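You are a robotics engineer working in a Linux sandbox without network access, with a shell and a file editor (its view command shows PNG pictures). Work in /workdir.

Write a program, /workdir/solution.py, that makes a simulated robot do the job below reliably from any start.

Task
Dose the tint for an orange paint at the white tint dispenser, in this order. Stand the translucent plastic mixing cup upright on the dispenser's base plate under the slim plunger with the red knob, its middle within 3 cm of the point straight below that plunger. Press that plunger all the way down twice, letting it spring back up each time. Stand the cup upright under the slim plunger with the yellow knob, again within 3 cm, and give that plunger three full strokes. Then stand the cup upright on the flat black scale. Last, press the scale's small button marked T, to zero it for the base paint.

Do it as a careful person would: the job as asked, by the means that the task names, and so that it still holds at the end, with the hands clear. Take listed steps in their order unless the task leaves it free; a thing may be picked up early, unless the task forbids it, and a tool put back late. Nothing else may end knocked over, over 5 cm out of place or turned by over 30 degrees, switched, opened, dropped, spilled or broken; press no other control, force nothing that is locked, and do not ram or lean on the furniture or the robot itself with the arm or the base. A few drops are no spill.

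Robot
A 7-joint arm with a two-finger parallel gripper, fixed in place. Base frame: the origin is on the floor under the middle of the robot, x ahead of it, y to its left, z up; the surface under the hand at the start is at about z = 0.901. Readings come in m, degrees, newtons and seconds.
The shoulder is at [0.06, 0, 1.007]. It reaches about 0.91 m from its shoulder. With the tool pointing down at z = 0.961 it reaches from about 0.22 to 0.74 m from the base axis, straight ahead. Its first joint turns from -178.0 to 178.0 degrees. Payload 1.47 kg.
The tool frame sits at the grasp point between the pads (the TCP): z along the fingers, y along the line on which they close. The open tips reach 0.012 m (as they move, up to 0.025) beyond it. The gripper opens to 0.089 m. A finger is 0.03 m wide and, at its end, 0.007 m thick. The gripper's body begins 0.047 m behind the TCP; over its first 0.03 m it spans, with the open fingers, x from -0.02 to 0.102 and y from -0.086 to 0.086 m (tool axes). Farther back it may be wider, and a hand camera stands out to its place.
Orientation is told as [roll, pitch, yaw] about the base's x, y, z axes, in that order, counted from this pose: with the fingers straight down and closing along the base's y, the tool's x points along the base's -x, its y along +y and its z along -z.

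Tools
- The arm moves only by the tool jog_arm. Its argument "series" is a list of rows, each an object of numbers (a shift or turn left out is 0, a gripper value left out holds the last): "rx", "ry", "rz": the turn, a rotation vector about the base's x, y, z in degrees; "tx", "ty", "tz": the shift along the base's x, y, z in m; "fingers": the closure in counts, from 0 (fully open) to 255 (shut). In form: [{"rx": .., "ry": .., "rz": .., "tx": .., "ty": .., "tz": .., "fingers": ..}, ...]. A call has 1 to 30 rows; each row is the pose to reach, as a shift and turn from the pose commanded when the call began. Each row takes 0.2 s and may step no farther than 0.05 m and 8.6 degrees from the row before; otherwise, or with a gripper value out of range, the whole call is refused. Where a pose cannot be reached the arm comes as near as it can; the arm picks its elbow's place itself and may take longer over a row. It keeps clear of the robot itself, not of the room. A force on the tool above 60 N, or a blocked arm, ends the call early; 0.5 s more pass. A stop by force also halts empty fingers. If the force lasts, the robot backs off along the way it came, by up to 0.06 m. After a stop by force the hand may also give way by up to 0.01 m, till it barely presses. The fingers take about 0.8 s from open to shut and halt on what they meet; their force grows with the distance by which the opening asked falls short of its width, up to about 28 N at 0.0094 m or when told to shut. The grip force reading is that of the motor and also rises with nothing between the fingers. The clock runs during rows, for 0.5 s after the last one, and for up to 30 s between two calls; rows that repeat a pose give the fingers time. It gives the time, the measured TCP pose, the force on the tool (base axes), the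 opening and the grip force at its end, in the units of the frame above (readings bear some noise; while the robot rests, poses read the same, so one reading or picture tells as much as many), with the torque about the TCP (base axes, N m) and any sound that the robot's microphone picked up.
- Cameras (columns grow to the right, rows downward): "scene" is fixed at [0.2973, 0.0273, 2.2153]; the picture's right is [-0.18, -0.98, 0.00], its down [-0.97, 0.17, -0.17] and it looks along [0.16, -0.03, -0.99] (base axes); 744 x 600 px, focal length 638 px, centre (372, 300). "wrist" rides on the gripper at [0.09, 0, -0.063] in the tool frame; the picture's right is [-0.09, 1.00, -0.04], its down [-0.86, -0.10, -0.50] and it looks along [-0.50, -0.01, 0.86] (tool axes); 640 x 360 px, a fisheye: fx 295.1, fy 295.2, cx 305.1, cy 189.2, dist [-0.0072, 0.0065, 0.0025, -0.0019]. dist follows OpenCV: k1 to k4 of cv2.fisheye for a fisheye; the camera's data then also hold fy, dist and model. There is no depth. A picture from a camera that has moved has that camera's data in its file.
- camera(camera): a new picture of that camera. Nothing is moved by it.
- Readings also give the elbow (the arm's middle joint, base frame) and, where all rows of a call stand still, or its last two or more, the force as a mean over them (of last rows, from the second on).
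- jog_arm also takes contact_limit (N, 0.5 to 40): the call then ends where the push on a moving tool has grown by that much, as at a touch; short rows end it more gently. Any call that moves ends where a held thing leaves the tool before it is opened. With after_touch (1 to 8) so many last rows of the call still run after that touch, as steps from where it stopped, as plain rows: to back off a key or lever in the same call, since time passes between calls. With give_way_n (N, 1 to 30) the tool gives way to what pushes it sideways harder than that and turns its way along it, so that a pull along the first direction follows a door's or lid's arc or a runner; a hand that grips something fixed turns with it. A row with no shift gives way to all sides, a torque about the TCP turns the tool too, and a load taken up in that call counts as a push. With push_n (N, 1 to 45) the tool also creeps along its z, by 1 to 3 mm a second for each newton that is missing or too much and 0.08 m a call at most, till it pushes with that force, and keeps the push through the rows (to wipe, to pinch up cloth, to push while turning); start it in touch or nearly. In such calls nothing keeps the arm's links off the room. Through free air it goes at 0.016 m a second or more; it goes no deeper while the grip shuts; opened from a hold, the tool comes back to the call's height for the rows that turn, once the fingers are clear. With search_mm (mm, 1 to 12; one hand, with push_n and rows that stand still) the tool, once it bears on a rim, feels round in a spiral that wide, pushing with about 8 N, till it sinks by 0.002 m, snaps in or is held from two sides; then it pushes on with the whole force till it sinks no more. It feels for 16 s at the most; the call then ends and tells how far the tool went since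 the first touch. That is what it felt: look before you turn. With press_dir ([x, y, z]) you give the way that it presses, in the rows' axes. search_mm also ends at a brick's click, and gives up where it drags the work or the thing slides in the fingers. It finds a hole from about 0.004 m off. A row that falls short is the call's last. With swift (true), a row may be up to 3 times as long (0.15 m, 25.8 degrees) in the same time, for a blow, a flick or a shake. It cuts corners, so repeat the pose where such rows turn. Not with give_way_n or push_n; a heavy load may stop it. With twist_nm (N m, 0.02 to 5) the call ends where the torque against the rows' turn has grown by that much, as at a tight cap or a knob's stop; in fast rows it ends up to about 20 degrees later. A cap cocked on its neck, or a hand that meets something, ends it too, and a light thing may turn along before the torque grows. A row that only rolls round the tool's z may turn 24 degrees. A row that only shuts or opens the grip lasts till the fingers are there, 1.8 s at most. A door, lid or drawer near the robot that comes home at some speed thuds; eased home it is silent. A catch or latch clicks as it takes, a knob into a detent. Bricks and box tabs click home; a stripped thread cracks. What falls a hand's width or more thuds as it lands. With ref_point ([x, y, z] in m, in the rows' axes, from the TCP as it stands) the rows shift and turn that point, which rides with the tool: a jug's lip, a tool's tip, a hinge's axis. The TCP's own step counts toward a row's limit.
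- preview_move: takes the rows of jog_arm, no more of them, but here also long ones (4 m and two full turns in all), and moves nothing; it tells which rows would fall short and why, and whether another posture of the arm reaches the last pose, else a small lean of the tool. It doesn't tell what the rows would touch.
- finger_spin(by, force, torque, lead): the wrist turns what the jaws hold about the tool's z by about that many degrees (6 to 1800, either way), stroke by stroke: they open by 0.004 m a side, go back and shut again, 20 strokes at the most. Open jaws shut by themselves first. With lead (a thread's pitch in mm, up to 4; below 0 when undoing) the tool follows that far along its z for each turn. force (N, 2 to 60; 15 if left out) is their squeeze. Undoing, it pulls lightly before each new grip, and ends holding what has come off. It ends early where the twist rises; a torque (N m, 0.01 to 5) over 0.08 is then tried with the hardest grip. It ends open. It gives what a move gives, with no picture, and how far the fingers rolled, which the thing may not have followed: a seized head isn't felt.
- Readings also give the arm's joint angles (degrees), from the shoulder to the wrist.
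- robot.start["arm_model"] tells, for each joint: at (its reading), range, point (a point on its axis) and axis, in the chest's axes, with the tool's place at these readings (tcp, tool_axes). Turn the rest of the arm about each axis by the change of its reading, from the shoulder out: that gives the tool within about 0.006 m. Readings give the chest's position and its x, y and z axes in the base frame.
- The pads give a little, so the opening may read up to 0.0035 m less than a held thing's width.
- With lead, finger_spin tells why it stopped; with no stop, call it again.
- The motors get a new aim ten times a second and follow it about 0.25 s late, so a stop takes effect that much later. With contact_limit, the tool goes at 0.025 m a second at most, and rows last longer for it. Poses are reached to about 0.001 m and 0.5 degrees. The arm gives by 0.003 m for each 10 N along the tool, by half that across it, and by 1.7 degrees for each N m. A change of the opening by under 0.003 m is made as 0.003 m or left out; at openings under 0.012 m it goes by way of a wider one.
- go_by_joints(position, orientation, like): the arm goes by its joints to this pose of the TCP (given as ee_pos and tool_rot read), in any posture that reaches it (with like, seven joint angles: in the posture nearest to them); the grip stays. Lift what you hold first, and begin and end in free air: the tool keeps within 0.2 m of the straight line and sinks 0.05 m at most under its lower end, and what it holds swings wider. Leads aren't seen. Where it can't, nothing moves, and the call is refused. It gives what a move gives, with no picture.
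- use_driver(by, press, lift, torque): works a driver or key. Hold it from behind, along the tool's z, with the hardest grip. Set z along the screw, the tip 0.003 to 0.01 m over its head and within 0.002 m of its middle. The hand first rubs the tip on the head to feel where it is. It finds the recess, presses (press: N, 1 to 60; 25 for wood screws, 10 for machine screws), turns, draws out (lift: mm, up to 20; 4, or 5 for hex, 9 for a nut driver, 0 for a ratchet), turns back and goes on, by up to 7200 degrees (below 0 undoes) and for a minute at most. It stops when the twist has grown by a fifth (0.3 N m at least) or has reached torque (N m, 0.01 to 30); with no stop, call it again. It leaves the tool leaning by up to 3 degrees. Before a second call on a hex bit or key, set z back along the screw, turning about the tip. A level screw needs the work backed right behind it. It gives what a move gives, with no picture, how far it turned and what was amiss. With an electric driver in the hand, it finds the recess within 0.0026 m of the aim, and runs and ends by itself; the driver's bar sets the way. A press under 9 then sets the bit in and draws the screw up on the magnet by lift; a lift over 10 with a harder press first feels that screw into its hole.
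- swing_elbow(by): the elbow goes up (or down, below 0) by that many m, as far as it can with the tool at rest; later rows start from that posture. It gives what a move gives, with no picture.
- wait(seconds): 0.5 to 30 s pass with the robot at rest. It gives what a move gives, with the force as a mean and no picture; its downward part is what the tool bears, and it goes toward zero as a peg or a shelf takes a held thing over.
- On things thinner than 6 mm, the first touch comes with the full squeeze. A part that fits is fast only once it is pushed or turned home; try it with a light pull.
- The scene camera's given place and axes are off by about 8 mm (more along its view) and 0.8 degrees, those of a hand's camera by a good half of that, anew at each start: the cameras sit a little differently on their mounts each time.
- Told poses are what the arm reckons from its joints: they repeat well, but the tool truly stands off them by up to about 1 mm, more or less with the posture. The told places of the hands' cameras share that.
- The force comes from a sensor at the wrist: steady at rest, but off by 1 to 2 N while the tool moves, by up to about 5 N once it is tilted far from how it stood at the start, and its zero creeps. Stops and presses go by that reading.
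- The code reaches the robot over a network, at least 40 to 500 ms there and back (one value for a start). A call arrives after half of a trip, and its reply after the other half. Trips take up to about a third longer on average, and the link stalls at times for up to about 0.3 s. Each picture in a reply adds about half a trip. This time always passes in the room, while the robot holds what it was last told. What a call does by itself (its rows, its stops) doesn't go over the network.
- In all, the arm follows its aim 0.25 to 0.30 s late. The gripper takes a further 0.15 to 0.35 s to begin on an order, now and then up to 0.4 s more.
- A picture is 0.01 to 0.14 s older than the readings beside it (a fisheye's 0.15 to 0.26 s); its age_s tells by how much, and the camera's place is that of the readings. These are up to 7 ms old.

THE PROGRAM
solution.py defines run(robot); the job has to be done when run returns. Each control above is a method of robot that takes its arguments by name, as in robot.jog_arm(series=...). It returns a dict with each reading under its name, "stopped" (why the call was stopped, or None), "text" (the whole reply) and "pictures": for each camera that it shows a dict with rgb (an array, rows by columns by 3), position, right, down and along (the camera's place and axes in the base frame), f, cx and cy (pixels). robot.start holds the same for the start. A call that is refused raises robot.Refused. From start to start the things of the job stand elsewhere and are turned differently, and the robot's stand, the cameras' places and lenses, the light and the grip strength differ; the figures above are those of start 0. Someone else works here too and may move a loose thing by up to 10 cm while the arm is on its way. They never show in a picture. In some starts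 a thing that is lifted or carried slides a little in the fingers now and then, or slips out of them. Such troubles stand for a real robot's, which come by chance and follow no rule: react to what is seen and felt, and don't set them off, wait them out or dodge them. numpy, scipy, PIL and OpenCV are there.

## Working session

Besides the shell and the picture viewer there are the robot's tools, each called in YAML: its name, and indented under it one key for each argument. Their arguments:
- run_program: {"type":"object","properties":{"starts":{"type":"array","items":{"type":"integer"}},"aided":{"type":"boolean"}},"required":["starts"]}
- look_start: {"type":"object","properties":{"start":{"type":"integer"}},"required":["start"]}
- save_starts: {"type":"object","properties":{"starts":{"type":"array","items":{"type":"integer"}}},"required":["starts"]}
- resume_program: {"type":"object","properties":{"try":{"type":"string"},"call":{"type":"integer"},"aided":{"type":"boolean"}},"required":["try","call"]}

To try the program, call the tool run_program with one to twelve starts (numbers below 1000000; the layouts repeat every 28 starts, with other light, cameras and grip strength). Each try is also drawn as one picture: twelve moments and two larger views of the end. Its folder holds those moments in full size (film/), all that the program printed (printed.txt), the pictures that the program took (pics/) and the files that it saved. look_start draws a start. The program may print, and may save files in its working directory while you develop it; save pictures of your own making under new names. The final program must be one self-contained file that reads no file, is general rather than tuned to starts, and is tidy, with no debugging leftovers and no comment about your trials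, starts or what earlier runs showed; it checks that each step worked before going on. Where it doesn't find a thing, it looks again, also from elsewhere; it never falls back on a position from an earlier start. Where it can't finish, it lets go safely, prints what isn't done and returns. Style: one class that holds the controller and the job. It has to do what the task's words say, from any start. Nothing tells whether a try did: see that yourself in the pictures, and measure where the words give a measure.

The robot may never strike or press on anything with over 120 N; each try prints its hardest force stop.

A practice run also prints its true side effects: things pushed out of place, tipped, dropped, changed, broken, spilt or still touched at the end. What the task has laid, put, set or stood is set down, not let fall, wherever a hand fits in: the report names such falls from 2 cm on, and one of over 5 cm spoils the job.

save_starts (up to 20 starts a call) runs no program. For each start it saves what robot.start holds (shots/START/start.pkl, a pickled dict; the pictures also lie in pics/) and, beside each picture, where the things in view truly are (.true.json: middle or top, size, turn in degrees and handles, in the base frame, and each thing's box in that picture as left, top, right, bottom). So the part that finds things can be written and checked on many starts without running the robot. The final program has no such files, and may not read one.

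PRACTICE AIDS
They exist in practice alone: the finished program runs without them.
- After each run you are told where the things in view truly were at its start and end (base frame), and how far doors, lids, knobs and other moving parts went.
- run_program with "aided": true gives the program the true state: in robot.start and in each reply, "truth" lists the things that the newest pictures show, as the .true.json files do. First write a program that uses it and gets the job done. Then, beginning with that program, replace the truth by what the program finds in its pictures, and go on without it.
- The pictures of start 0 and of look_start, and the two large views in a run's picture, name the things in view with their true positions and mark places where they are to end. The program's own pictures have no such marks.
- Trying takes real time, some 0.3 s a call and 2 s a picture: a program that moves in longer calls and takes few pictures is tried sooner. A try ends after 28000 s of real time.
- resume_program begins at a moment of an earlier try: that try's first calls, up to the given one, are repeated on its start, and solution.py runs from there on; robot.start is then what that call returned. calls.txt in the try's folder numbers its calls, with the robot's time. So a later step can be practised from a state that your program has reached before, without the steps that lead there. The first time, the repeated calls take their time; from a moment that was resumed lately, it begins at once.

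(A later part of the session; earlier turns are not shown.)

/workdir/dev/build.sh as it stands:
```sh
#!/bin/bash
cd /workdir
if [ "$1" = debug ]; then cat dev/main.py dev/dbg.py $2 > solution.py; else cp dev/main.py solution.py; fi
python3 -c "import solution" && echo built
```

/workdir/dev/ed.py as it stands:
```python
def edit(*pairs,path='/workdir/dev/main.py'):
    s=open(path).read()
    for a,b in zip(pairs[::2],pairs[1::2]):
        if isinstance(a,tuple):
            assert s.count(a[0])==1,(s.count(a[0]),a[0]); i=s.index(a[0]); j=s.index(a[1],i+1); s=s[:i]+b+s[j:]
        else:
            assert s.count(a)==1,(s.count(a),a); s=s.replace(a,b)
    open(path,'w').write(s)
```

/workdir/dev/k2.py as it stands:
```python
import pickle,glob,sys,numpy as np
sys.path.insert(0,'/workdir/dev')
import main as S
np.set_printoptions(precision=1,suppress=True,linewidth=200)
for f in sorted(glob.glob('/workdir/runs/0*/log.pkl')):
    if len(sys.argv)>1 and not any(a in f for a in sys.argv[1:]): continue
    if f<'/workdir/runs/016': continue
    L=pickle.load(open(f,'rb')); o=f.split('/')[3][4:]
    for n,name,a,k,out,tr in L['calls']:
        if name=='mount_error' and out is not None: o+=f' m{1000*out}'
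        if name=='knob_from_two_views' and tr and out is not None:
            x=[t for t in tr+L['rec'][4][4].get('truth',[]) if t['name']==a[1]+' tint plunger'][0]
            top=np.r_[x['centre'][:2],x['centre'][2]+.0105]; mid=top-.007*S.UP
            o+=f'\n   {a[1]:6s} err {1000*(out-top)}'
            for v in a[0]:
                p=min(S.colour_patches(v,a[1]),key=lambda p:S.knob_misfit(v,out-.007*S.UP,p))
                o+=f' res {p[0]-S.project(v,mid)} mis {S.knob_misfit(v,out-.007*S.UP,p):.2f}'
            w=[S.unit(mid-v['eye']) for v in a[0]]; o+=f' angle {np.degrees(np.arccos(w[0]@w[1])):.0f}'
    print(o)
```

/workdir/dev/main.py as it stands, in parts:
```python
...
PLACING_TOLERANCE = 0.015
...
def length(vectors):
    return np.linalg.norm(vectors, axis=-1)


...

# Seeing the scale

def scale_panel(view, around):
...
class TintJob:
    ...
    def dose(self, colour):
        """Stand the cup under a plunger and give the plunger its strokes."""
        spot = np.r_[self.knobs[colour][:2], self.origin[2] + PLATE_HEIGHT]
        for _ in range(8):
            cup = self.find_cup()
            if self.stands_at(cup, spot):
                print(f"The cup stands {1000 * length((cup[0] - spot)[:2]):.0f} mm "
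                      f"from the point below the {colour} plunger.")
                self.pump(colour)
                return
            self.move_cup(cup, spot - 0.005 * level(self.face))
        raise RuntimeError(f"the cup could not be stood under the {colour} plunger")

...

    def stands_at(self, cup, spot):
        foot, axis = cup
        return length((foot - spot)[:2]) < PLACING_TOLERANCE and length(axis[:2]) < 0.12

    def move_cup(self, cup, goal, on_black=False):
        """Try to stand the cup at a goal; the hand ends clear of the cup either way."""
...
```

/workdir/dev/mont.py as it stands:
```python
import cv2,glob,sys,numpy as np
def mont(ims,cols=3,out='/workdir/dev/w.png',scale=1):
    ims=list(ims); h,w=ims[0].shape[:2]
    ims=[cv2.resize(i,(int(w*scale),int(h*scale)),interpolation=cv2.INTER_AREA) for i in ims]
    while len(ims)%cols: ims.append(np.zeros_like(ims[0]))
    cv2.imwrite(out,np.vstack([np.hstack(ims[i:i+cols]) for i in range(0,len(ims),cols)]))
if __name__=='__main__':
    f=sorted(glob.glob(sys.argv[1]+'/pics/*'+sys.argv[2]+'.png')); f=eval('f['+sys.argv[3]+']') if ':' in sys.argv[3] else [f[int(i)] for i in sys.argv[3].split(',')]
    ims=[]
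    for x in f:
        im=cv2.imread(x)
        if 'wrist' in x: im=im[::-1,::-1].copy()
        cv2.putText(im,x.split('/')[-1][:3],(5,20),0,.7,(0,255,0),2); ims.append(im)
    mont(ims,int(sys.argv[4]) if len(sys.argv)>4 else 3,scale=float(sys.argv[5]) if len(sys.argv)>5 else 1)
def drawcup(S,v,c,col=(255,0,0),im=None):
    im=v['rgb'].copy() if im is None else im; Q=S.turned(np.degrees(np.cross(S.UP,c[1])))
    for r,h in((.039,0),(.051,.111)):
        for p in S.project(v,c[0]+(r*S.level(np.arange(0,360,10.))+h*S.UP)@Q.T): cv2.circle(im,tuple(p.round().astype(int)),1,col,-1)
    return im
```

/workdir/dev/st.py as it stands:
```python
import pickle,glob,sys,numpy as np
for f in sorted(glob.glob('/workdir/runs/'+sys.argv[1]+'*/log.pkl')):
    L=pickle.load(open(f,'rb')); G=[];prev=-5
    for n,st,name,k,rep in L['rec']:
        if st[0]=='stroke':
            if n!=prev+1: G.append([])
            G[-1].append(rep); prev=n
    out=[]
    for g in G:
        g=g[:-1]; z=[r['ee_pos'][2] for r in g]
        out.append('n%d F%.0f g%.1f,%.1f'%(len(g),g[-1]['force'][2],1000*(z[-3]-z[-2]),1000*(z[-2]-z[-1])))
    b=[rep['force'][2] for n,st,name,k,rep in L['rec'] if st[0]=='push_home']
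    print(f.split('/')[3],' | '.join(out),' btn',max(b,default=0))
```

```bash
cd /workdir && python3 dev/st.py 032; python3 dev/k2.py 032_; python3 dev/cs.py 032 | tail -20
```

```text
032_start224 n5 F28 g0.2,0.1 | n5 F29 g0.1,0.2 | n4 F27 g0.2,0.2 | n4 F27 g0.2,0.1 | n4 F28 g0.2,0.1  btn 6.2
032_start225 n6 F29 g0.2,0.1 | n6 F29 g0.2,0.1 | n7 F36 g0.1,0.2 | n7 F36 g0.1,0.2 | n7 F36 g0.1,0.1  btn 5.0
032_start226 n8 F40 g0.1,0.1 | n8 F38 g0.4,0.1 | n8 F53 g0.1,0.2 | n7 F47 g1.5,0.1 | n8 F53 g0.4,0.1  btn 6.5
032_start227 n7 F31 g0.4,0.1 | n7 F33 g0.3,0.1 | n7 F33 g0.0,0.2 | n6 F29 g0.5,0.1 | n6 F30 g0.5,0.3  btn 6.4
032_start228 n10 F47 g0.2,0.1 | n10 F47 g0.2,0.2 | n10 F48 g0.1,0.1 | n10 F48 g0.1,0.2 | n10 F50 g0.1,0.1  btn 16.5
032_start229 n5 F30 g0.4,0.1 | n6 F35 g0.2,0.1 | n5 F29 g0.1,0.1 | n5 F29 g0.2,0.1 | n5 F28 g0.2,0.1  btn 8.2
032_start230 n8 F49 g0.6,0.1 | n8 F50 g0.5,0.1 | n8 F48 g0.5,0.2 | n8 F48 g1.0,0.2 | n8 F47 g1.1,0.1  btn 24.8
032_start231 n9 F48 g0.2,0.1 | n9 F47 g0.3,0.1 | n7 F40 g0.1,0.1 | n7 F42 g0.2,0.1 | n7 F42 g0.3,0.1  btn 4.6
032_start232 n9 F44 g0.6,0.2 | n10 F49 g0.2,0.1 | n8 F47 g0.2,0.1 | n8 F47 g0.1,0.2 | n8 F46 g0.1,0.1  btn 8.4
032_start233 n5 F27 g0.2,0.1 | n5 F28 g0.2,0.2 | n5 F26 g0.2,0.1 | n5 F26 g0.2,0.1 | n5 F26 g0.2,0.1  btn 8.8
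start224 m[-0.6  0.6  0.1]
   red    err [-2.2 -0.1 -0.3] res [-0.2 -1.1] mis 0.08 res [-1.8 -0.7] mis 0.05 angle 38
   yellow err [ 3.3 -3.6 -2.7] res [-2.2 -0.4] mis 0.05 res [ 0.3 -1.4] mis 0.08 angle 31
start225 m[-8.9 -1.5  8.9]
   red    err [-1.8 -0.8  2.3] res [0.3 1.7] mis 0.08 res [-1.4  2.1] mis 0.05 angle 38
   yellow err [ 3.5 -1.7  1.6] res [-0.5  2.7] mis 0.02 res [1.5 2.4] mis 0.05 angle 34
start226 m[1.3 1.9 2.7]
   red    err [-0.4 -1.2  2.5] res [-0.3  3.1] mis 0.07 res [-2.1  1.7] mis 0.04 angle 37
   yellow err [ 1.1 -0.6  0.9] res [-0.5  2. ] mis 0.04 res [-0.1  0.6] mis 0.03 angle 35
start227 m[ 2.   1.  -7.2]
   red    err [-1.4  1.   1.4] res [0.3 0.8] mis 0.08 res [-1.   1.1] mis 0.05 angle 35
   yellow err [ 1.2 -4.6 -0.9] res [-1.   0.7] mis 0.05 res [1.  0.1] mis 0.04 angle 30
start228 m[  2.8   2.1 -12. ]
   red    err [-0.8 -0.3  0. ] res [-0.1 -0.4] mis 0.06 res [-0.6 -0.2] mis 0.04 angle 38
   yellow err [ 2.3 -1.9 -2. ] res [-1.5 -0.8] mis 0.06 res [ 0.1 -0.9] mis 0.04 angle 32
start229 m[-5.2 -0.8  0.1]
   red    err [-0.6  0.5  0.6] res [0.9 0.3] mis 0.04 res [0.8 0.5] mis 0.07 angle 33
   yellow err [ 5.7  1.8 -1.1] res [-0.5  0.7] mis 0.04 res [1.8 0.2] mis 0.05 angle 26
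start230 m[-6.3  4.6 -0.9]
   red    err [1.5 1.2 0.7] res [0.2 1.8] mis 0.06 res [0.6 1. ] mis 0.03 angle 34
   yellow err [ 2.2  0.7 -0.6] res [0.  0.5] mis 0.05 res [ 0.5 -0.4] mis 0.06 angle 26
start231 m[ 3.8  3.1 -5.9]
   red    err [-0.3 -2.   1.6] res [-0.2  1. ] mis 0.04 res [-1.4  0.9] mis 0.04 angle 30
   yellow err [ 0.1 -1.7  1.6] res [-1.   0.9] mis 0.03 res [-1.5  1.1] mis 0.08 angle 31
start232 m[-3.5 -0.2  3.6]
   red    err [ 0.6 -0.6 -1.5] res [-1.4 -1.2] mis 0.06 res [-0.9 -1.3] mis 0.04 angle 35
   yellow err [ 2.5 -1.4 -2. ] res [-1.7 -0.5] mis 0.06 res [-0.9 -1.1] mis 0.06 angle 27
start233 m[ 2.8 -2.7 -8.4]
   red    err [ 0.7 -1.5 -0. ] res [-1.7 -0.1] mis 0.04 res [-2.2 -0.2] mis 0.02 angle 36
   yellow err [ 1.5 -1.8 -0.8] res [-2.2 -0.2] mis 0.05 res [-1.5 -0.7] mis 0.04 angle 28
032_start228 94 find_cup [ 8.3 -0.3 -4.5] tilt 0 [0. 0.] size 1.006
032_start228 122 find_cup [ 7.3 -0.5 -4. ] tilt 0 [0. 0.] size 1.006
032_start229 47 find_cup [ 1.   0.7 -1.9] tilt 11 [-7.5 -7.2] size 0.997
032_start229 52 close_in near [ 0.3 -0.1  2.5] tilt 11 [-2.9 -6.5] size 0.997
032_start229 59 carry [-1.2  0.6 -0.2] tilt 11 [-8.  -7.6] size 0.997
032_start229 62 carry [-0.4  0.7  0.2] tilt 11 [-7.7 -7.7] size 0.997
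032_start230 40 carry [ 0.1 -2.4  0.6] tilt 4 [0. 0.] size 0.998
find_cup 94 mean [-0.  -0.3 -0.1  0.1] std [2.8 1.1 2.  1.1] max [ 8.3  3.7  4.6 11. ]
close_in near 34 mean [ 0.4 -0.7  0.9  0.4] std [1.4 0.8 1.4 1.9] max [ 3.2  2.8  3.  11. ]
carry 129 mean [-0.4 -0.7  0.9  0.9] std [1.1 1.  0.8 1.5] max [ 3.4  3.2  2.6 11. ]
close_in far 24 mean [ 1.4 -0.7  0.2  0. ] std [2.6 0.8 1.4 0. ] max [6.7 1.8 2.8 0. ]
```

```bash
cd /workdir && grep "pump/picture camera" runs/032_start224/log.txt | cut -c1-40; grep "pump/picture camera" runs/032_start229/log.txt | cut -c1-40; cat dev/pv.py | head -30
```

```text
82 dose/pump/picture camera {'camera': '
144 dose/pump/picture camera {'camera': 
82 dose/pump/picture camera {'camera': '
144 dose/pump/picture camera {'camera': 
import sys,pickle,numpy as np,cv2
sys.path.insert(0,'/workdir/dev')
import main as S
from mont import drawcup
def views(r):
    L=pickle.load(open(f'/workdir/runs/{r}/log.pkl','rb')); V={}
    for n,name,a,k,out,tr in L['calls']:
        if isinstance(a[0],list):
            if name=='knob_from_two_views': V[f'a']=(a[0][0],name,out,a); V['b']=(a[0][1],name,out,a)
            else: V['m']=(a[0][-1],name,out,a)
        else: V[str(n)]=(a[0],name,out,a)
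    return V
if __name__=='__main__':
    ims=[]
    for a in sys.argv[1:-2]:
        r,c=a.split(':'); V=views(r)
        for n in c.split(','):
            v,name,out,_=V[n]; im=v['rgb'].copy()
            if name=='fit_cup' and out is not None:
                foot,ax=out; e1=S.unit(np.cross(ax,[1,0,0])); e2=np.cross(ax,e1); t=np.linspace(0,6.28,30)[:,None]
                for h,rr in((0,.039),(.11,.051)):
                    for p in S.project(v,foot+h*ax+rr*(np.cos(t)*e1+np.sin(t)*e2)): cv2.circle(im,tuple(int(round(q)) for q in p),1,(255,0,0),-1)
            im=im[::-1,::-1,::-1].copy() if v['fisheye'] else im[...,::-1].copy()
            im=cv2.resize(im,(640,360)); cv2.putText(im,f'{r[-4:]}:{n}',(5,25),0,.8,(0,255,0),2); ims.append(im)
    cols=int(sys.argv[-2]); s=float(sys.argv[-1])
    while len(ims)%cols: ims.append(ims[0]*0)
    M=np.vstack([np.hstack(ims[i:i+cols]) for i in range(0,len(ims),cols)])
    cv2.imwrite('/workdir/dev/w.png',cv2.resize(M,None,fx=s,fy=s,interpolation=cv2.INTER_AREA))
```

```bash
cd /workdir && python3 dev/pv.py 032_start224:82,144 032_start229:82,144 2 1
```

```text
(no output)
```

View /workdir/dev/w.png

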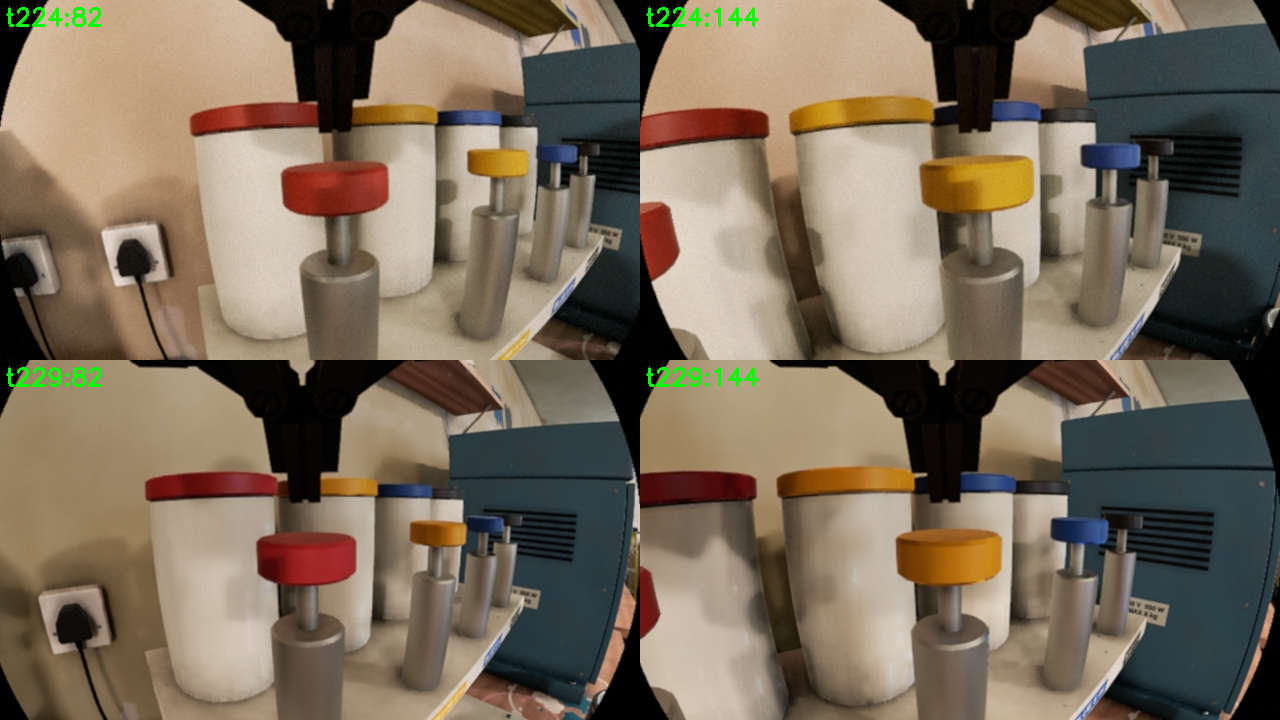

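```bash
cd /workdir && dev/build.sh && python3 - <<'EOF'
import ast,re
src=open('solution.py').read()
t=ast.parse(src)
names=set()
for n in ast.walk(t):
    if isinstance(n,(ast.FunctionDef,ast.ClassDef)): names.add(n.name)
    if isinstance(n,ast.Name) and isinstance(n.ctx,ast.Store): names.add(n.id)
    if isinstance(n,ast.Attribute) and isinstance(n.ctx,ast.Store): names.add(n.attr)
for x in sorted(names):
    if len(re.findall(r'\b'+x+r'\b',src))<2: print('unused',x)
for f in ast.walk(t):
    if isinstance(f,ast.FunctionDef):
        st={n.id for n in ast.walk(f) if isinstance(n,ast.Name) and isinstance(n.ctx,ast.Store)}|{a.arg for a in f.args.args}
        ld={n.id for n in ast.walk(f) if isinstance(n,ast.Name) and isinstance(n.ctx,ast.Load)}
        if st-ld-{'_'}: print(f.name, st-ld-{'_'})
print(re.findall(r'truth|open\(|pickle|debug',src))
EOF
md5sum solution.py
```

```text
built
unused __init__
stands_at {'self'}
[]
d3c88a44e7a765d3704b39f34fe9421b  solution.py
```

```bash
cd /workdir && python3 - <<'EOF'
import sys
sys.path.insert(0,'dev')
from ed import edit
edit('''    def stands_at(self, cup, spot):
        foot, axis = cup
        return length((foot - spot)[:2]) < PLACING_TOLERANCE and length(axis[:2]) < 0.12

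''','',
'''# Seeing the scale
''','''def stands_at(cup, spot):
    foot, axis = cup
    return length((foot - spot)[:2]) < PLACING_TOLERANCE and length(axis[:2]) < 0.12


# Seeing the scale
''')
s=open('dev/main.py').read().replace('self.stands_at','stands_at')
open('dev/main.py','w').write(s)
EOF
grep -n "stands_at" dev/main.py; dev/build.sh; md5sum solution.py; tail -5 solution.py
```

```text
361:def stands_at(cup, spot):
486:            if stands_at(cup, spot):
499:            if stands_at(cup, self.pan):
built
f10f5c31e8f6b1aaf068312f38ad921f  solution.py
        return True


def run(robot):
    TintJob(robot).run()
```

run_program:
  starts: [1018,1019,1020,1021,1022,1023,1024,1025,1026,1027]

```text
start 1018: the program ran to its end; ended at 314 s after 236 calls; force stops 0; side effects: none; picture: runs/033_start1018/film.png
truly, at the start (base frame, m): mixing cup middle [0.476, 0.111, 0.963], turned 71.0 degrees; tint dispenser stand top [0.662, -0.05, 0.92], turned -91.0 degrees; red tint plunger middle [0.656, 0.13, 1.277], slid to -0.0 (shut 0.0, open 0.016); yellow tint plunger middle [0.653, 0.01, 1.277], slid to -0.0 (shut 0.0, open 0.016); paint scale pan top [0.48, 0.419, 0.926], turned -98.0 degrees; paint scale tare button middle [0.37, 0.378, 0.927], slid to -0.0 (shut 0.0, open 0.002); paint tin lid middle [0.449, -0.06, 1.018], turned -107.0 degrees; blue tint plunger middle [0.651, -0.11, 1.277], slid to -0.0 (shut 0.0, open 0.016); white base tin middle [0.449, -0.06, 0.961], turned -107.0 degrees; paddle stick middle [0.355, 0.078, 0.91], turned -91.0 degrees; air vent cover middle [0.399, 0.27, 0.918], turned 168.0 degrees; black tint plunger middle [0.648, -0.23, 1.277], slid to -0.0 (shut 0.0, open 0.016); eggshell paint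 tin middle [0.414, -0.217, 0.972], turned -87.0 degrees
truly, at the end (base frame, m): mixing cup middle [0.484, 0.417, 0.981], turned 101.0 degrees; tint dispenser stand top [0.662, -0.05, 0.92], turned -91.0 degrees; red tint plunger middle [0.656, 0.13, 1.277], slid to -0.0 (shut 0.0, open 0.016); yellow tint plunger middle [0.653, 0.01, 1.277], slid to -0.0 (shut 0.0, open 0.016); paint scale pan top [0.48, 0.419, 0.926], turned -98.0 degrees; paint scale tare button middle [0.37, 0.378, 0.927], slid to -0.0 (shut 0.0, open 0.002); paint scale middle [0.463, 0.421, 0.917], turned -98.0 degrees; air vent cover middle [0.399, 0.27, 0.918], turned 168.0 degrees; spray booth fan switch middle [0.494, 0.594, 1.378], turned to -12.0 degrees (shut -12.0, open 12.0); paddle stick middle [0.355, 0.078, 0.91], turned -91.0 degrees
truly, parts that move: red tint plunger slides from 0 (shut) to 16 (open) mm: -0 at the start, -0 to 16 on the way, -0 at the end; yellow tint plunger slides from 0 (shut) to 16 (open) mm: -0 at the start, -0 to 16 on the way, -0 at the end; paint scale tare button slides from 0 (shut) to 2 (open) mm: -0 at the start, -0 to 2 on the way, -0 at the end; blue tint plunger slides from 0 (shut) to 16 (open) mm: -0 at the start, -0 to -0 on the way, -0 at the end; black tint plunger slides from 0 (shut) to 16 (open) mm: -0 at the start, -0 to -0 on the way, -0 at the end; spray booth fan switch turns from -12 (shut) to 12 (open) degrees: -12 at the start, -12 to -12 on the way, -12 at the end; label printer print button slides from 0 (shut) to 4 (open) mm: -0 at the start, -0 to -0 on the way, -0 at the end; label printer power switch turns from -12 (shut) to 12 (open) degrees: -12 at the start, -12 to -12 on the way, -12 at the end
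Done: find the dispenser.
Done: find the cup.
The cup stands 4 mm from the point below the red plunger.
The red plunger went down 16.4 mm.
The red plunger went down 16.4 mm.
Done: dose the red tint.
The cup stands 5 mm from the point below the yellow plunger.
The yellow plunger went down 15.4 mm.
The yellow plunger went down 15.4 mm.
The yellow plunger went down 15.3 mm.
Done: dose the yellow tint.
Done: stand the cup on the scale.
Done: zero the scale.

start 1019: the program ran to its end; ended at 387 s after 272 calls; force stops 0; side effects: none; picture: runs/033_start1019/film.png
truly, at the start (base frame, m): mixing cup middle [0.44, 0.009, 0.96], turned -178.0 degrees; tint dispenser stand top [0.638, 0.007, 0.917], turned -84.0 degrees; red tint plunger middle [0.609, 0.185, 1.274], slid to -0.0 (shut 0.0, open 0.016); yellow tint plunger middle [0.622, 0.065, 1.274], slid to -0.0 (shut 0.0, open 0.016); paint scale pan top [0.396, 0.327, 0.923], turned -86.0 degrees; paint scale tare button middle [0.295, 0.266, 0.924], slid to -0.0 (shut 0.0, open 0.002); blue tint plunger middle [0.635, -0.054, 1.274], slid to -0.0 (shut 0.0, open 0.016); air vent cover middle [0.357, 0.138, 0.915], turned 154.0 degrees; paint tin lid middle [0.444, -0.175, 1.015], turned -111.0 degrees; black tint plunger middle [0.648, -0.173, 1.274], slid to -0.0 (shut 0.0, open 0.016); paddle stick middle [0.333, -0.048, 0.907], turned -84.0 degrees; paint scale middle [0.378, 0.326, 0.914], turned -86.0 degrees; white base tin middle [0.444, -0.175, 0.958], turned -111.0 degrees; label printer print button middle [0.665, 0.402, 1.011], slid to -0.0 (shut 0.0, open 0.004)
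truly, at the end (base frame, m): mixing cup middle [0.399, 0.328, 0.978], turned -142.0 degrees; tint dispenser stand top [0.638, 0.007, 0.917], turned -84.0 degrees; red tint plunger middle [0.609, 0.185, 1.274], slid to -0.0 (shut 0.0, open 0.016); yellow tint plunger middle [0.622, 0.065, 1.274], slid to -0.0 (shut 0.0, open 0.016); paint scale tare button middle [0.295, 0.266, 0.924], slid to -0.0 (shut 0.0, open 0.002); paint scale middle [0.378, 0.326, 0.914], turned -86.0 degrees; air vent cover middle [0.357, 0.138, 0.915], turned 154.0 degrees; paddle stick middle [0.333, -0.048, 0.907], turned -84.0 degrees
truly, parts that move: red tint plunger slides from 0 (shut) to 16 (open) mm: -0 at the start, -0 to 16 on the way, -0 at the end; yellow tint plunger slides from 0 (shut) to 16 (open) mm: -0 at the start, -0 to 16 on the way, -0 at the end; paint scale tare button slides from 0 (shut) to 2 (open) mm: -0 at the start, -0 to 2 on the way, -0 at the end; blue tint plunger slides from 0 (shut) to 16 (open) mm: -0 at the start, -0 to -0 on the way, -0 at the end; black tint plunger slides from 0 (shut) to 16 (open) mm: -0 at the start, -0 to -0 on the way, -0 at the end; label printer print button slides from 0 (shut) to 4 (open) mm: -0 at the start, -0 to -0 on the way, -0 at the end; spray booth fan switch turns from -12 (shut) to 12 (open) degrees: -12 at the start, -12 to -12 on the way, -12 at the end; label printer power switch turns from -12 (shut) to 12 (open) degrees: -12 at the start, -12 to -12 on the way, -12 at the end
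Done: find the dispenser.
Done: find the cup.
The cup stands 6 mm from the point below the red plunger.
The red plunger went down 17.1 mm.
The red plunger went down 17.1 mm.
Done: dose the red tint.
The cup stands 3 mm from the point below the yellow plunger.
The yellow plunger went down 15.7 mm.
The yellow plunger went down 15.8 mm.
The yellow plunger went down 15.8 mm.
Done: dose the yellow tint.
Done: stand the cup on the scale.
Done: zero the scale.

start 1020: the program ran to its end; ended at 361 s after 237 calls; force stops 0; side effects: none; picture: runs/033_start1020/film.png
truly, at the start (base frame, m): mixing cup middle [0.462, -0.157, 0.963], turned 145.0 degrees; tint dispenser stand top [0.524, -0.362, 0.92], turned -133.0 degrees; red tint plunger middle [0.64, -0.224, 1.278], slid to -0.0 (shut 0.0, open 0.016); yellow tint plunger middle [0.558, -0.312, 1.278], slid to -0.0 (shut 0.0, open 0.016); paint scale pan top [0.675, 0.089, 0.926], turned -138.0 degrees; paint scale tare button middle [0.565, 0.13, 0.927], slid to -0.0 (shut 0.0, open 0.002); air vent cover middle [0.507, 0.008, 0.918], turned 125.0 degrees; paddle stick middle [0.347, -0.098, 0.911], turned -133.0 degrees; paint scale middle [0.663, 0.102, 0.917], turned -138.0 degrees; paint tin lid middle [0.32, -0.275, 1.018], turned -155.0 degrees
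truly, at the end (base frame, m): mixing cup middle [0.676, 0.085, 0.981], turned -165.0 degrees; tint dispenser stand top [0.524, -0.362, 0.92], turned -133.0 degrees; red tint plunger middle [0.64, -0.224, 1.278], slid to -0.0 (shut 0.0, open 0.016); yellow tint plunger middle [0.558, -0.312, 1.278], slid to -0.0 (shut 0.0, open 0.016); paint scale pan top [0.675, 0.089, 0.926], turned -138.0 degrees; paint scale tare button middle [0.565, 0.13, 0.927], slid to -0.0 (shut 0.0, open 0.002); paint scale middle [0.663, 0.102, 0.917], turned -138.0 degrees; air vent cover middle [0.507, 0.008, 0.918], turned 125.0 degrees; paddle stick middle [0.347, -0.098, 0.911], turned -133.0 degrees; spray booth fan switch middle [0.829, 0.23, 1.379], turned to -12.0 degrees (shut -12.0, open 12.0)
truly, parts that move: red tint plunger slides from 0 (shut) to 16 (open) mm: -0 at the start, -0 to 16 on the way, -0 at the end; yellow tint plunger slides from 0 (shut) to 16 (open) mm: -0 at the start, -0 to 16 on the way, -0 at the end; paint scale tare button slides from 0 (shut) to 2 (open) mm: -0 at the start, -0 to 2 on the way, -0 at the end; blue tint plunger slides from 0 (shut) to 16 (open) mm: -0 at the start, -0 to -0 on the way, -0 at the end; black tint plunger slides from 0 (shut) to 16 (open) mm: -0 at the start, -0 to -0 on the way, -0 at the end; spray booth fan switch turns from -12 (shut) to 12 (open) degrees: -12 at the start, -12 to -12 on the way, -12 at the end; label printer print button slides from 0 (shut) to 4 (open) mm: -0 at the start, -0 to -0 on the way, -0 at the end; label printer power switch turns from -12 (shut) to 12 (open) degrees: -12 at the start, -12 to -12 on the way, -12 at the end
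Done: find the dispenser.
Done: find the cup.
The cup stands 5 mm from the point below the red plunger.
The red plunger went down 17.1 mm.
The red plunger went down 17.2 mm.
Done: dose the red tint.
The cup stands 4 mm from the point below the yellow plunger.
The yellow plunger went down 16.1 mm.
The yellow plunger went down 16.1 mm.
The yellow plunger went down 16.1 mm.
Done: dose the yellow tint.
Done: stand the cup on the scale.
Done: zero the scale.

start 1021: the program ran to its end; ended at 314 s after 231 calls; force stops 0; side effects: none; picture: runs/033_start1021/film.png
truly, at the start (base frame, m): mixing cup middle [0.438, 0.144, 0.948], turned 149.0 degrees; tint dispenser stand top [0.612, 0.224, 0.904], turned -49.0 degrees; red tint plunger middle [0.485, 0.353, 1.262], slid to -0.0 (shut 0.0, open 0.016); yellow tint plunger middle [0.565, 0.263, 1.262], slid to -0.0 (shut 0.0, open 0.016); paint scale pan top [0.208, 0.406, 0.91], turned -35.0 degrees; paint scale tare button middle [0.193, 0.29, 0.911], slid to -0.0 (shut 0.0, open 0.002); paint tin lid middle [0.511, 0.021, 1.002], turned -5.0 degrees; paddle stick middle [0.349, 0.054, 0.895], turned -49.0 degrees; white base tin middle [0.511, 0.021, 0.946], turned -5.0 degrees; blue tint plunger middle [0.644, 0.173, 1.262], slid to -0.0 (shut 0.0, open 0.016); air vent cover middle [0.259, 0.221, 0.902], turned -142.0 degrees; eggshell paint tin middle [0.588, -0.108, 0.956], turned -27.0 degrees; black tint plunger middle [0.723, 0.083, 1.262], slid to -0.0 (shut 0.0, open 0.016)
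truly, at the end (base frame, m): mixing cup middle [0.21, 0.407, 0.965], turned -166.0 degrees; tint dispenser stand top [0.612, 0.224, 0.904], turned -49.0 degrees; red tint plunger middle [0.485, 0.353, 1.262], slid to -0.0 (shut 0.0, open 0.016); yellow tint plunger middle [0.565, 0.263, 1.262], slid to -0.0 (shut 0.0, open 0.016); paint scale pan top [0.208, 0.406, 0.91], turned -35.0 degrees; paint scale tare button middle [0.193, 0.29, 0.911], slid to -0.0 (shut 0.0, open 0.002); air vent cover middle [0.259, 0.221, 0.902], turned -142.0 degrees; paint scale middle [0.198, 0.392, 0.901], turned -35.0 degrees; paddle stick middle [0.349, 0.054, 0.895], turned -49.0 degrees; spray booth fan switch middle [0.052, 0.584, 1.363], turned to -12.0 degrees (shut -12.0, open 12.0); label printer print button middle [0.407, 0.563, 0.998], slid to -0.0 (shut 0.0, open 0.004)
truly, parts that move: red tint plunger slides from 0 (shut) to 16 (open) mm: -0 at the start, -0 to 16 on the way, -0 at the end; yellow tint plunger slides from 0 (shut) to 16 (open) mm: -0 at the start, -0 to 16 on the way, -0 at the end; paint scale tare button slides from 0 (shut) to 2 (open) mm: -0 at the start, -0 to 2 on the way, -0 at the end; blue tint plunger slides from 0 (shut) to 16 (open) mm: -0 at the start, -0 to -0 on the way, -0 at the end; black tint plunger slides from 0 (shut) to 16 (open) mm: -0 at the start, -0 to -0 on the way, -0 at the end; spray booth fan switch turns from -12 (shut) to 12 (open) degrees: -12 at the start, -12 to -12 on the way, -12 at the end; label printer print button slides from 0 (shut) to 4 (open) mm: -0 at the start, -0 to -0 on the way, -0 at the end; label printer power switch turns from -12 (shut) to 12 (open) degrees: -12 at the start, -12 to -12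 on the way, -12 at the end
Done: find the dispenser.
Done: find the cup.
The cup stands 6 mm from the point below the red plunger.
The red plunger went down 16.0 mm.
The red plunger went down 16.1 mm.
Done: dose the red tint.
The cup stands 6 mm from the point below the yellow plunger.
The yellow plunger went down 15.9 mm.
The yellow plunger went down 16.3 mm.
The yellow plunger went down 15.9 mm.
Done: dose the yellow tint.
Done: stand the cup on the scale.
Done: zero the scale.

start 1022: the program ran to its end; ended at 360 s after 257 calls; force stops 0; side effects: none; picture: runs/033_start1022/film.png
truly, at the start (base frame, m): mixing cup middle [0.403, -0.036, 0.96], turned 85.0 degrees; tint dispenser stand top [0.592, -0.1, 0.917], turned -94.0 degrees; red tint plunger middle [0.596, 0.08, 1.274], slid to -0.0 (shut 0.0, open 0.016); yellow tint plunger middle [0.587, -0.04, 1.274], slid to -0.0 (shut 0.0, open 0.016); paint scale pan top [0.426, 0.334, 0.923], turned -90.0 degrees; paint scale tare button middle [0.322, 0.279, 0.924], slid to -0.0 (shut 0.0, open 0.002); paint tin lid middle [0.386, -0.173, 1.015], turned -83.0 degrees; blue tint plunger middle [0.578, -0.159, 1.274], slid to -0.0 (shut 0.0, open 0.016); paddle stick middle [0.299, -0.021, 0.907], turned -95.0 degrees; air vent cover middle [0.346, 0.17, 0.915], turned 168.0 degrees; white base tin middle [0.386, -0.173, 0.958], turned -83.0 degrees; black tint plunger middle [0.568, -0.279, 1.274], slid to -0.0 (shut 0.0, open 0.016); paint scale middle [0.408, 0.334, 0.914], turned -90.0 degrees; eggshell paint tin middle [0.322, -0.313, 0.969], turned -84.0 degrees
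truly, at the end (base frame, m): mixing cup middle [0.427, 0.336, 0.978], turned 134.0 degrees; tint dispenser stand top [0.592, -0.1, 0.917], turned -94.0 degrees; red tint plunger middle [0.596, 0.08, 1.274], slid to -0.0 (shut 0.0, open 0.016); yellow tint plunger middle [0.587, -0.04, 1.274], slid to -0.0 (shut 0.0, open 0.016); paint scale tare button middle [0.322, 0.279, 0.924], slid to -0.0 (shut 0.0, open 0.002); paint scale middle [0.408, 0.334, 0.914], turned -90.0 degrees; air vent cover middle [0.346, 0.17, 0.915], turned 168.0 degrees; paddle stick middle [0.299, -0.021, 0.907], turned -95.0 degrees
truly, parts that move: red tint plunger slides from 0 (shut) to 16 (open) mm: -0 at the start, -0 to 16 on the way, -0 at the end; yellow tint plunger slides from 0 (shut) to 16 (open) mm: -0 at the start, -0 to 16 on the way, -0 at the end; paint scale tare button slides from 0 (shut) to 2 (open) mm: -0 at the start, -0 to 2 on the way, -0 at the end; blue tint plunger slides from 0 (shut) to 16 (open) mm: -0 at the start, -0 to -0 on the way, -0 at the end; black tint plunger slides from 0 (shut) to 16 (open) mm: -0 at the start, -0 to -0 on the way, -0 at the end; label printer print button slides from 0 (shut) to 4 (open) mm: -0 at the start, -0 to -0 on the way, -0 at the end; label printer power switch turns from -12 (shut) to 12 (open) degrees: -12 at the start, -12 to -12 on the way, -12 at the end; label printer lid turns from 0 (shut) to 100 (open) degrees: -0 at the start, -0 to -0 on the way, -0 at the end
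Done: find the dispenser.
Done: find the cup.
The cup stands 1 mm from the point below the red plunger.
The red plunger went down 17.3 mm.
The red plunger went down 17.2 mm.
Done: dose the red tint.
The cup stands 5 mm from the point below the yellow plunger.
The yellow plunger went down 16.5 mm.
The yellow plunger went down 16.6 mm.
The yellow plunger went down 16.5 mm.
Done: dose the yellow tint.
Done: stand the cup on the scale.
Done: zero the scale.

start 1023: the program ran to its end; ended at 335 s after 235 calls; force stops 0; side effects: none; picture: runs/033_start1023/film.png
truly, at the start (base frame, m): mixing cup middle [0.23, 0.335, 0.963], turned -113.0 degrees; tint dispenser stand top [0.509, 0.349, 0.92], turned -45.0 degrees; red tint plunger middle [0.375, 0.47, 1.278], slid to -0.0 (shut 0.0, open 0.016); yellow tint plunger middle [0.459, 0.385, 1.278], slid to -0.0 (shut 0.0, open 0.016); paint scale pan top [0.03, 0.536, 0.926], turned -42.0 degrees; paint scale tare button middle [0.002, 0.422, 0.927], slid to -0.0 (shut 0.0, open 0.002); eggshell paint tin middle [0.455, 0.056, 0.972], turned -72.0 degrees; paint tin lid middle [0.378, 0.2, 1.018], turned -1.0 degrees; white base tin middle [0.378, 0.2, 0.962], turned -1.0 degrees; black tint plunger middle [0.629, 0.215, 1.278], slid to -0.0 (shut 0.0, open 0.016); blue tint plunger middle [0.544, 0.3, 1.278], slid to -0.0 (shut 0.0, open 0.016); paddle stick middle [0.21, 0.211, 0.911], turned -45.0 degrees
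truly, at the end (base frame, m): mixing cup middle [0.03, 0.539, 0.981], turned -45.0 degrees; tint dispenser stand top [0.509, 0.349, 0.92], turned -45.0 degrees; red tint plunger middle [0.375, 0.47, 1.278], slid to -0.0 (shut 0.0, open 0.016); yellow tint plunger middle [0.459, 0.385, 1.278], slid to -0.0 (shut 0.0, open 0.016); paint scale pan top [0.03, 0.536, 0.926], turned -42.0 degrees; paint scale tare button middle [0.002, 0.422, 0.927], slid to -0.0 (shut 0.0, open 0.002); air vent cover middle [0.101, 0.381, 0.918], turned -138.0 degrees; paint scale middle [0.018, 0.522, 0.917], turned -42.0 degrees; paddle stick middle [0.21, 0.211, 0.911], turned -45.0 degrees; spray booth fan switch middle [-0.072, 0.674, 1.379], turned to -12.0 degrees (shut -12.0, open 12.0); label printer print button middle [0.283, 0.675, 1.014], slid to -0.0 (shut 0.0, open 0.004); label printer power switch middle [0.227, 0.732, 1.011], turned to -12.0 degrees (shut -12.0, open 12.0); paint tin lid middle [0.378, 0.2, 1.018], turned -1.0 degrees
truly, parts that move: red tint plunger slides from 0 (shut) to 16 (open) mm: -0 at the start, -0 to 16 on the way, -0 at the end; yellow tint plunger slides from 0 (shut) to 16 (open) mm: -0 at the start, -0 to 16 on the way, -0 at the end; paint scale tare button slides from 0 (shut) to 2 (open) mm: -0 at the start, -0 to 2 on the way, -0 at the end; black tint plunger slides from 0 (shut) to 16 (open) mm: -0 at the start, -0 to -0 on the way, -0 at the end; blue tint plunger slides from 0 (shut) to 16 (open) mm: -0 at the start, -0 to -0 on the way, -0 at the end; spray booth fan switch turns from -12 (shut) to 12 (open) degrees: -12 at the start, -12 to -12 on the way, -12 at the end; label printer print button slides from 0 (shut) to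 4 (open) mm: -0 at the start, -0 to -0 on the way, -0 at the end; label printer power switch turns from -12 (shut) to 12 (open) degrees: -12 at the start, -12 to -12 on the way, -12 at the end
Done: find the dispenser.
Done: find the cup.
The cup stands 4 mm from the point below the red plunger.
The red plunger went down 17.2 mm.
The red plunger went down 17.0 mm.
Done: dose the red tint.
The cup stands 3 mm from the point below the yellow plunger.
The yellow plunger went down 15.1 mm.
The yellow plunger went down 15.3 mm.
The yellow plunger went down 15.1 mm.
Done: dose the yellow tint.
Done: stand the cup on the scale.
Done: zero the scale.

start 1024: the program ran to its end; ended at 394 s after 247 calls; force stops 0; side effects: none; picture: runs/033_start1024/film.png
truly, at the start (base frame, m): mixing cup middle [0.514, 0.073, 0.95], turned -166.0 degrees; tint dispenser stand top [0.632, 0.218, 0.907], turned -50.0 degrees; red tint plunger middle [0.509, 0.35, 1.264], slid to -0.0 (shut 0.0, open 0.016); yellow tint plunger middle [0.586, 0.258, 1.264], slid to -0.0 (shut 0.0, open 0.016); paint scale pan top [0.265, 0.345, 0.913], turned -53.0 degrees; paint scale tare button middle [0.215, 0.239, 0.914], slid to -0.0 (shut 0.0, open 0.002); paddle stick middle [0.41, 0.001, 0.897], turned -50.0 degrees; paint tin lid middle [0.592, -0.044, 1.005], turned -73.0 degrees; air vent cover middle [0.322, 0.169, 0.905], turned -140.0 degrees; blue tint plunger middle [0.663, 0.166, 1.264], slid to -0.0 (shut 0.0, open 0.016); white base tin middle [0.592, -0.044, 0.948], turned -73.0 degrees; black tint plunger middle [0.74, 0.073, 1.264], slid to -0.0 (shut 0.0, open 0.016)
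truly, at the end (base frame, m): mixing cup middle [0.268, 0.347, 0.968], turned -127.0 degrees; tint dispenser stand top [0.632, 0.218, 0.907], turned -50.0 degrees; red tint plunger middle [0.509, 0.35, 1.264], slid to -0.0 (shut 0.0, open 0.016); yellow tint plunger middle [0.586, 0.258, 1.264], slid to -0.0 (shut 0.0, open 0.016); paint scale pan top [0.265, 0.345, 0.913], turned -53.0 degrees; paint scale tare button middle [0.215, 0.239, 0.914], slid to -0.0 (shut 0.0, open 0.002); paint scale middle [0.251, 0.335, 0.904], turned -53.0 degrees; air vent cover middle [0.322, 0.169, 0.905], turned -140.0 degrees; paddle stick middle [0.41, 0.001, 0.897], turned -50.0 degrees
truly, parts that move: red tint plunger slides from 0 (shut) to 16 (open) mm: -0 at the start, -0 to 16 on the way, -0 at the end; yellow tint plunger slides from 0 (shut) to 16 (open) mm: -0 at the start, -0 to 16 on the way, -0 at the end; paint scale tare button slides from 0 (shut) to 2 (open) mm: -0 at the start, -0 to 2 on the way, -0 at the end; blue tint plunger slides from 0 (shut) to 16 (open) mm: -0 at the start, -0 to -0 on the way, -0 at the end; black tint plunger slides from 0 (shut) to 16 (open) mm: -0 at the start, -0 to -0 on the way, -0 at the end; spray booth fan switch turns from -12 (shut) to 12 (open) degrees: -12 at the start, -12 to -12 on the way, -12 at the end; label printer print button slides from 0 (shut) to 4 (open) mm: -0 at the start, -0 to -0 on the way, -0 at the end; label printer power switch turns from -12 (shut) to 12 (open) degrees: -12 at the start, -12 to -12 on the way, -12 at the end
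Done: find the dispenser.
Done: find the cup.
The cup stands 6 mm from the point below the red plunger.
The red plunger went down 16.8 mm.
The red plunger went down 16.8 mm.
Done: dose the red tint.
The cup stands 9 mm from the point below the yellow plunger.
The yellow plunger went down 16.4 mm.
The yellow plunger went down 16.5 mm.
The yellow plunger went down 16.6 mm.
Done: dose the yellow tint.
Done: stand the cup on the scale.
Done: zero the scale.

start 1025: the program ran to its end; ended at 340 s after 245 calls; force stops 0; side effects: none; picture: runs/033_start1025/film.png
truly, at the start (base frame, m): mixing cup middle [0.44, 0.118, 0.963], turned -157.0 degrees; tint dispenser stand top [0.602, 0.24, 0.92], turned -50.0 degrees; red tint plunger middle [0.477, 0.371, 1.277], slid to -0.0 (shut 0.0, open 0.016); yellow tint plunger middle [0.555, 0.28, 1.277], slid to -0.0 (shut 0.0, open 0.016); paint scale pan top [0.245, 0.371, 0.926], turned -57.0 degrees; paint scale tare button middle [0.187, 0.269, 0.927], slid to -0.0 (shut 0.0, open 0.002); paint tin lid middle [0.551, -0.024, 1.018], turned -98.0 degrees; paddle stick middle [0.381, 0.022, 0.911], turned -50.0 degrees; blue tint plunger middle [0.633, 0.188, 1.277], slid to -0.0 (shut 0.0, open 0.016); air vent cover middle [0.291, 0.189, 0.918], turned -140.0 degrees; white base tin middle [0.551, -0.024, 0.962], turned -98.0 degrees; black tint plunger middle [0.711, 0.097, 1.277], slid to -0.0 (shut 0.0, open 0.016); eggshell paint tin middle [0.6, -0.154, 0.972], turned -1.0 degrees
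truly, at the end (base frame, m): mixing cup middle [0.246, 0.372, 0.981], turned -118.0 degrees; tint dispenser stand top [0.602, 0.24, 0.92], turned -50.0 degrees; red tint plunger middle [0.477, 0.371, 1.277], slid to -0.0 (shut 0.0, open 0.016); yellow tint plunger middle [0.555, 0.28, 1.277], slid to -0.0 (shut 0.0, open 0.016); paint scale pan top [0.245, 0.371, 0.926], turned -57.0 degrees; paint scale tare button middle [0.187, 0.269, 0.927], slid to -0.0 (shut 0.0, open 0.002); paint scale middle [0.229, 0.361, 0.917], turned -57.0 degrees; air vent cover middle [0.291, 0.189, 0.918], turned -140.0 degrees; paddle stick middle [0.381, 0.022, 0.911], turned -50.0 degrees
truly, parts that move: red tint plunger slides from 0 (shut) to 16 (open) mm: -0 at the start, -0 to 16 on the way, -0 at the end; yellow tint plunger slides from 0 (shut) to 16 (open) mm: -0 at the start, -0 to 16 on the way, -0 at the end; paint scale tare button slides from 0 (shut) to 2 (open) mm: -0 at the start, -0 to 2 on the way, -0 at the end; blue tint plunger slides from 0 (shut) to 16 (open) mm: -0 at the start, -0 to -0 on the way, -0 at the end; black tint plunger slides from 0 (shut) to 16 (open) mm: -0 at the start, -0 to -0 on the way, -0 at the end; label printer print button slides from 0 (shut) to 4 (open) mm: -0 at the start, -0 to -0 on the way, -0 at the end; label printer power switch turns from -12 (shut) to 12 (open) degrees: -12 at the start, -12 to -12 on the way, -12 at the end; label printer lid turns from 0 (shut) to 100 (open) degrees: -0 at the start, -0 to -0 on the way, -0 at the end
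Done: find the dispenser.
Done: find the cup.
The cup stands 8 mm from the point below the red plunger.
The red plunger went down 16.2 mm.
The red plunger went down 16.5 mm.
Done: dose the red tint.
The cup stands 4 mm from the point below the yellow plunger.
The yellow plunger went down 15.6 mm.
The yellow plunger went down 15.7 mm.
The yellow plunger went down 15.8 mm.
Done: dose the yellow tint.
Done: stand the cup on the scale.
Done: zero the scale.

start 1026: the program ran to its end; ended at 313 s after 243 calls; force stops 0; side effects: none; picture: runs/033_start1026/film.png
truly, at the start (base frame, m): mixing cup middle [0.372, 0.257, 0.962], turned 142.0 degrees; tint dispenser stand top [0.641, 0.3, 0.919], turned -41.0 degrees; red tint plunger middle [0.498, 0.409, 1.276], slid to -0.0 (shut 0.0, open 0.016); yellow tint plunger middle [0.589, 0.331, 1.276], slid to -0.0 (shut 0.0, open 0.016); paint scale pan top [0.162, 0.443, 0.925], turned -36.0 degrees; paint scale tare button middle [0.145, 0.327, 0.926], slid to -0.0 (shut 0.0, open 0.002); paint tin lid middle [0.527, 0.136, 1.017], turned -19.0 degrees; paddle stick middle [0.358, 0.134, 0.909], turned -41.0 degrees; white base tin middle [0.527, 0.136, 0.96], turned -19.0 degrees; eggshell paint tin middle [0.616, -0.012, 0.971], turned -19.0 degrees; air vent cover middle [0.244, 0.285, 0.917], turned -131.0 degrees; blue tint plunger middle [0.68, 0.253, 1.276], slid to -0.0 (shut 0.0, open 0.016)
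truly, at the end (base frame, m): mixing cup middle [0.163, 0.445, 0.98], turned -180.0 degrees; tint dispenser stand top [0.641, 0.3, 0.919], turned -41.0 degrees; red tint plunger middle [0.498, 0.409, 1.276], slid to -0.0 (shut 0.0, open 0.016); yellow tint plunger middle [0.589, 0.331, 1.276], slid to -0.0 (shut 0.0, open 0.016); paint scale pan top [0.162, 0.443, 0.925], turned -36.0 degrees; paint scale tare button middle [0.145, 0.327, 0.926], slid to -0.0 (shut 0.0, open 0.002); paint scale middle [0.151, 0.429, 0.916], turned -36.0 degrees; air vent cover middle [0.244, 0.285, 0.917], turned -131.0 degrees; paddle stick middle [0.358, 0.134, 0.909], turned -41.0 degrees; spray booth fan switch middle [0.037, 0.578, 1.377], turned to -12.0 degrees (shut -12.0, open 12.0)
truly, parts that move: red tint plunger slides from 0 (shut) to 16 (open) mm: -0 at the start, -0 to 16 on the way, -0 at the end; yellow tint plunger slides from 0 (shut) to 16 (open) mm: -0 at the start, -0 to 16 on the way, -0 at the end; paint scale tare button slides from 0 (shut) to 2 (open) mm: -0 at the start, -0 to 2 on the way, -0 at the end; blue tint plunger slides from 0 (shut) to 16 (open) mm: -0 at the start, -0 to -0 on the way, -0 at the end; black tint plunger slides from 0 (shut) to 16 (open) mm: -0 at the start, -0 to -0 on the way, -0 at the end; spray booth fan switch turns from -12 (shut) to 12 (open) degrees: -12 at the start, -12 to -12 on the way, -12 at the end; label printer print button slides from 0 (shut) to 4 (open) mm: -0 at the start, -0 to -0 on the way, -0 at the end; label printer power switch turns from -12 (shut) to 12 (open) degrees: -12 at the start, -12 to -12 on the way, -12 at the end
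Done: find the dispenser.
Done: find the cup.
The cup stands 9 mm from the point below the red plunger.
The red plunger went down 16.7 mm.
The red plunger went down 16.7 mm.
Done: dose the red tint.
The cup stands 7 mm from the point below the yellow plunger.
The yellow plunger went down 16.0 mm.
The yellow plunger went down 16.0 mm.
The yellow plunger went down 16.1 mm.
Done: dose the yellow tint.
Done: stand the cup on the scale.
Done: zero the scale.

start 1027: the program ran to its end; ended at 319 s after 250 calls; force stops 0; side effects: none; picture: runs/033_start1027/film.png
truly, at the start (base frame, m): mixing cup middle [0.46, 0.016, 0.952], turned 156.0 degrees; tint dispenser stand top [0.655, -0.058, 0.909], turned -92.0 degrees; red tint plunger middle [0.65, 0.122, 1.266], slid to -0.0 (shut 0.0, open 0.016); yellow tint plunger middle [0.647, 0.002, 1.266], slid to -0.0 (shut 0.0, open 0.016); paint scale pan top [0.483, 0.357, 0.915], turned -92.0 degrees; paint scale tare button middle [0.378, 0.306, 0.916], slid to -0.0 (shut 0.0, open 0.002); blue tint plunger middle [0.643, -0.118, 1.266], slid to -0.0 (shut 0.0, open 0.016); paint tin lid middle [0.449, -0.126, 1.007], turned -116.0 degrees; air vent cover middle [0.4, 0.19, 0.907], turned 161.0 degrees; paddle stick middle [0.347, 0.009, 0.899], turned -92.0 degrees; white base tin middle [0.449, -0.126, 0.95], turned -116.0 degrees; black tint plunger middle [0.639, -0.238, 1.266], slid to -0.0 (shut 0.0, open 0.016); paint scale middle [0.465, 0.358, 0.906], turned -92.0 degrees; eggshell paint tin middle [0.392, -0.269, 0.961], turned -51.0 degrees
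truly, at the end (base frame, m): mixing cup middle [0.485, 0.356, 0.97], turned -162.0 degrees; tint dispenser stand top [0.655, -0.058, 0.909], turned -92.0 degrees; red tint plunger middle [0.65, 0.122, 1.266], slid to -0.0 (shut 0.0, open 0.016); yellow tint plunger middle [0.647, 0.002, 1.266], slid to -0.0 (shut 0.0, open 0.016); paint scale pan top [0.483, 0.357, 0.915], turned -92.0 degrees; paint scale tare button middle [0.378, 0.306, 0.916], slid to -0.0 (shut 0.0, open 0.002); paint scale middle [0.465, 0.358, 0.906], turned -92.0 degrees; air vent cover middle [0.4, 0.19, 0.907], turned 161.0 degrees; paddle stick middle [0.347, 0.009, 0.899], turned -92.0 degrees; spray booth fan switch middle [0.492, 0.587, 1.367], turned to -12.0 degrees (shut -12.0, open 12.0); label printer print button middle [0.737, 0.329, 1.002], slid to -0.0 (shut 0.0, open 0.004)
truly, parts that move: red tint plunger slides from 0 (shut) to 16 (open) mm: -0 at the start, -0 to 16 on the way, -0 at the end; yellow tint plunger slides from 0 (shut) to 16 (open) mm: -0 at the start, -0 to 16 on the way, -0 at the end; paint scale tare button slides from 0 (shut) to 2 (open) mm: -0 at the start, -0 to 2 on the way, -0 at the end; blue tint plunger slides from 0 (shut) to 16 (open) mm: -0 at the start, -0 to -0 on the way, -0 at the end; black tint plunger slides from 0 (shut) to 16 (open) mm: -0 at the start, -0 to -0 on the way, -0 at the end; spray booth fan switch turns from -12 (shut) to 12 (open) degrees: -12 at the start, -12 to -12 on the way, -12 at the end; label printer print button slides from 0 (shut) to 4 (open) mm: -0 at the start, -0 to -0 on the way, -0 at the end; label printer power switch turns from -12 (shut) to 12 (open) degrees: -12 at the start, -12 to -12 on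 the way, -12 at the end
Done: find the dispenser.
Done: find the cup.
The cup stands 5 mm from the point below the red plunger.
The red plunger went down 17.1 mm.
The red plunger went down 17.1 mm.
Done: dose the red tint.
The cup stands 6 mm from the point below the yellow plunger.
The yellow plunger went down 16.0 mm.
The yellow plunger went down 15.9 mm.
The yellow plunger went down 15.9 mm.
Done: dose the yellow tint.
Done: stand the cup on the scale.
Done: zero the scale.
```

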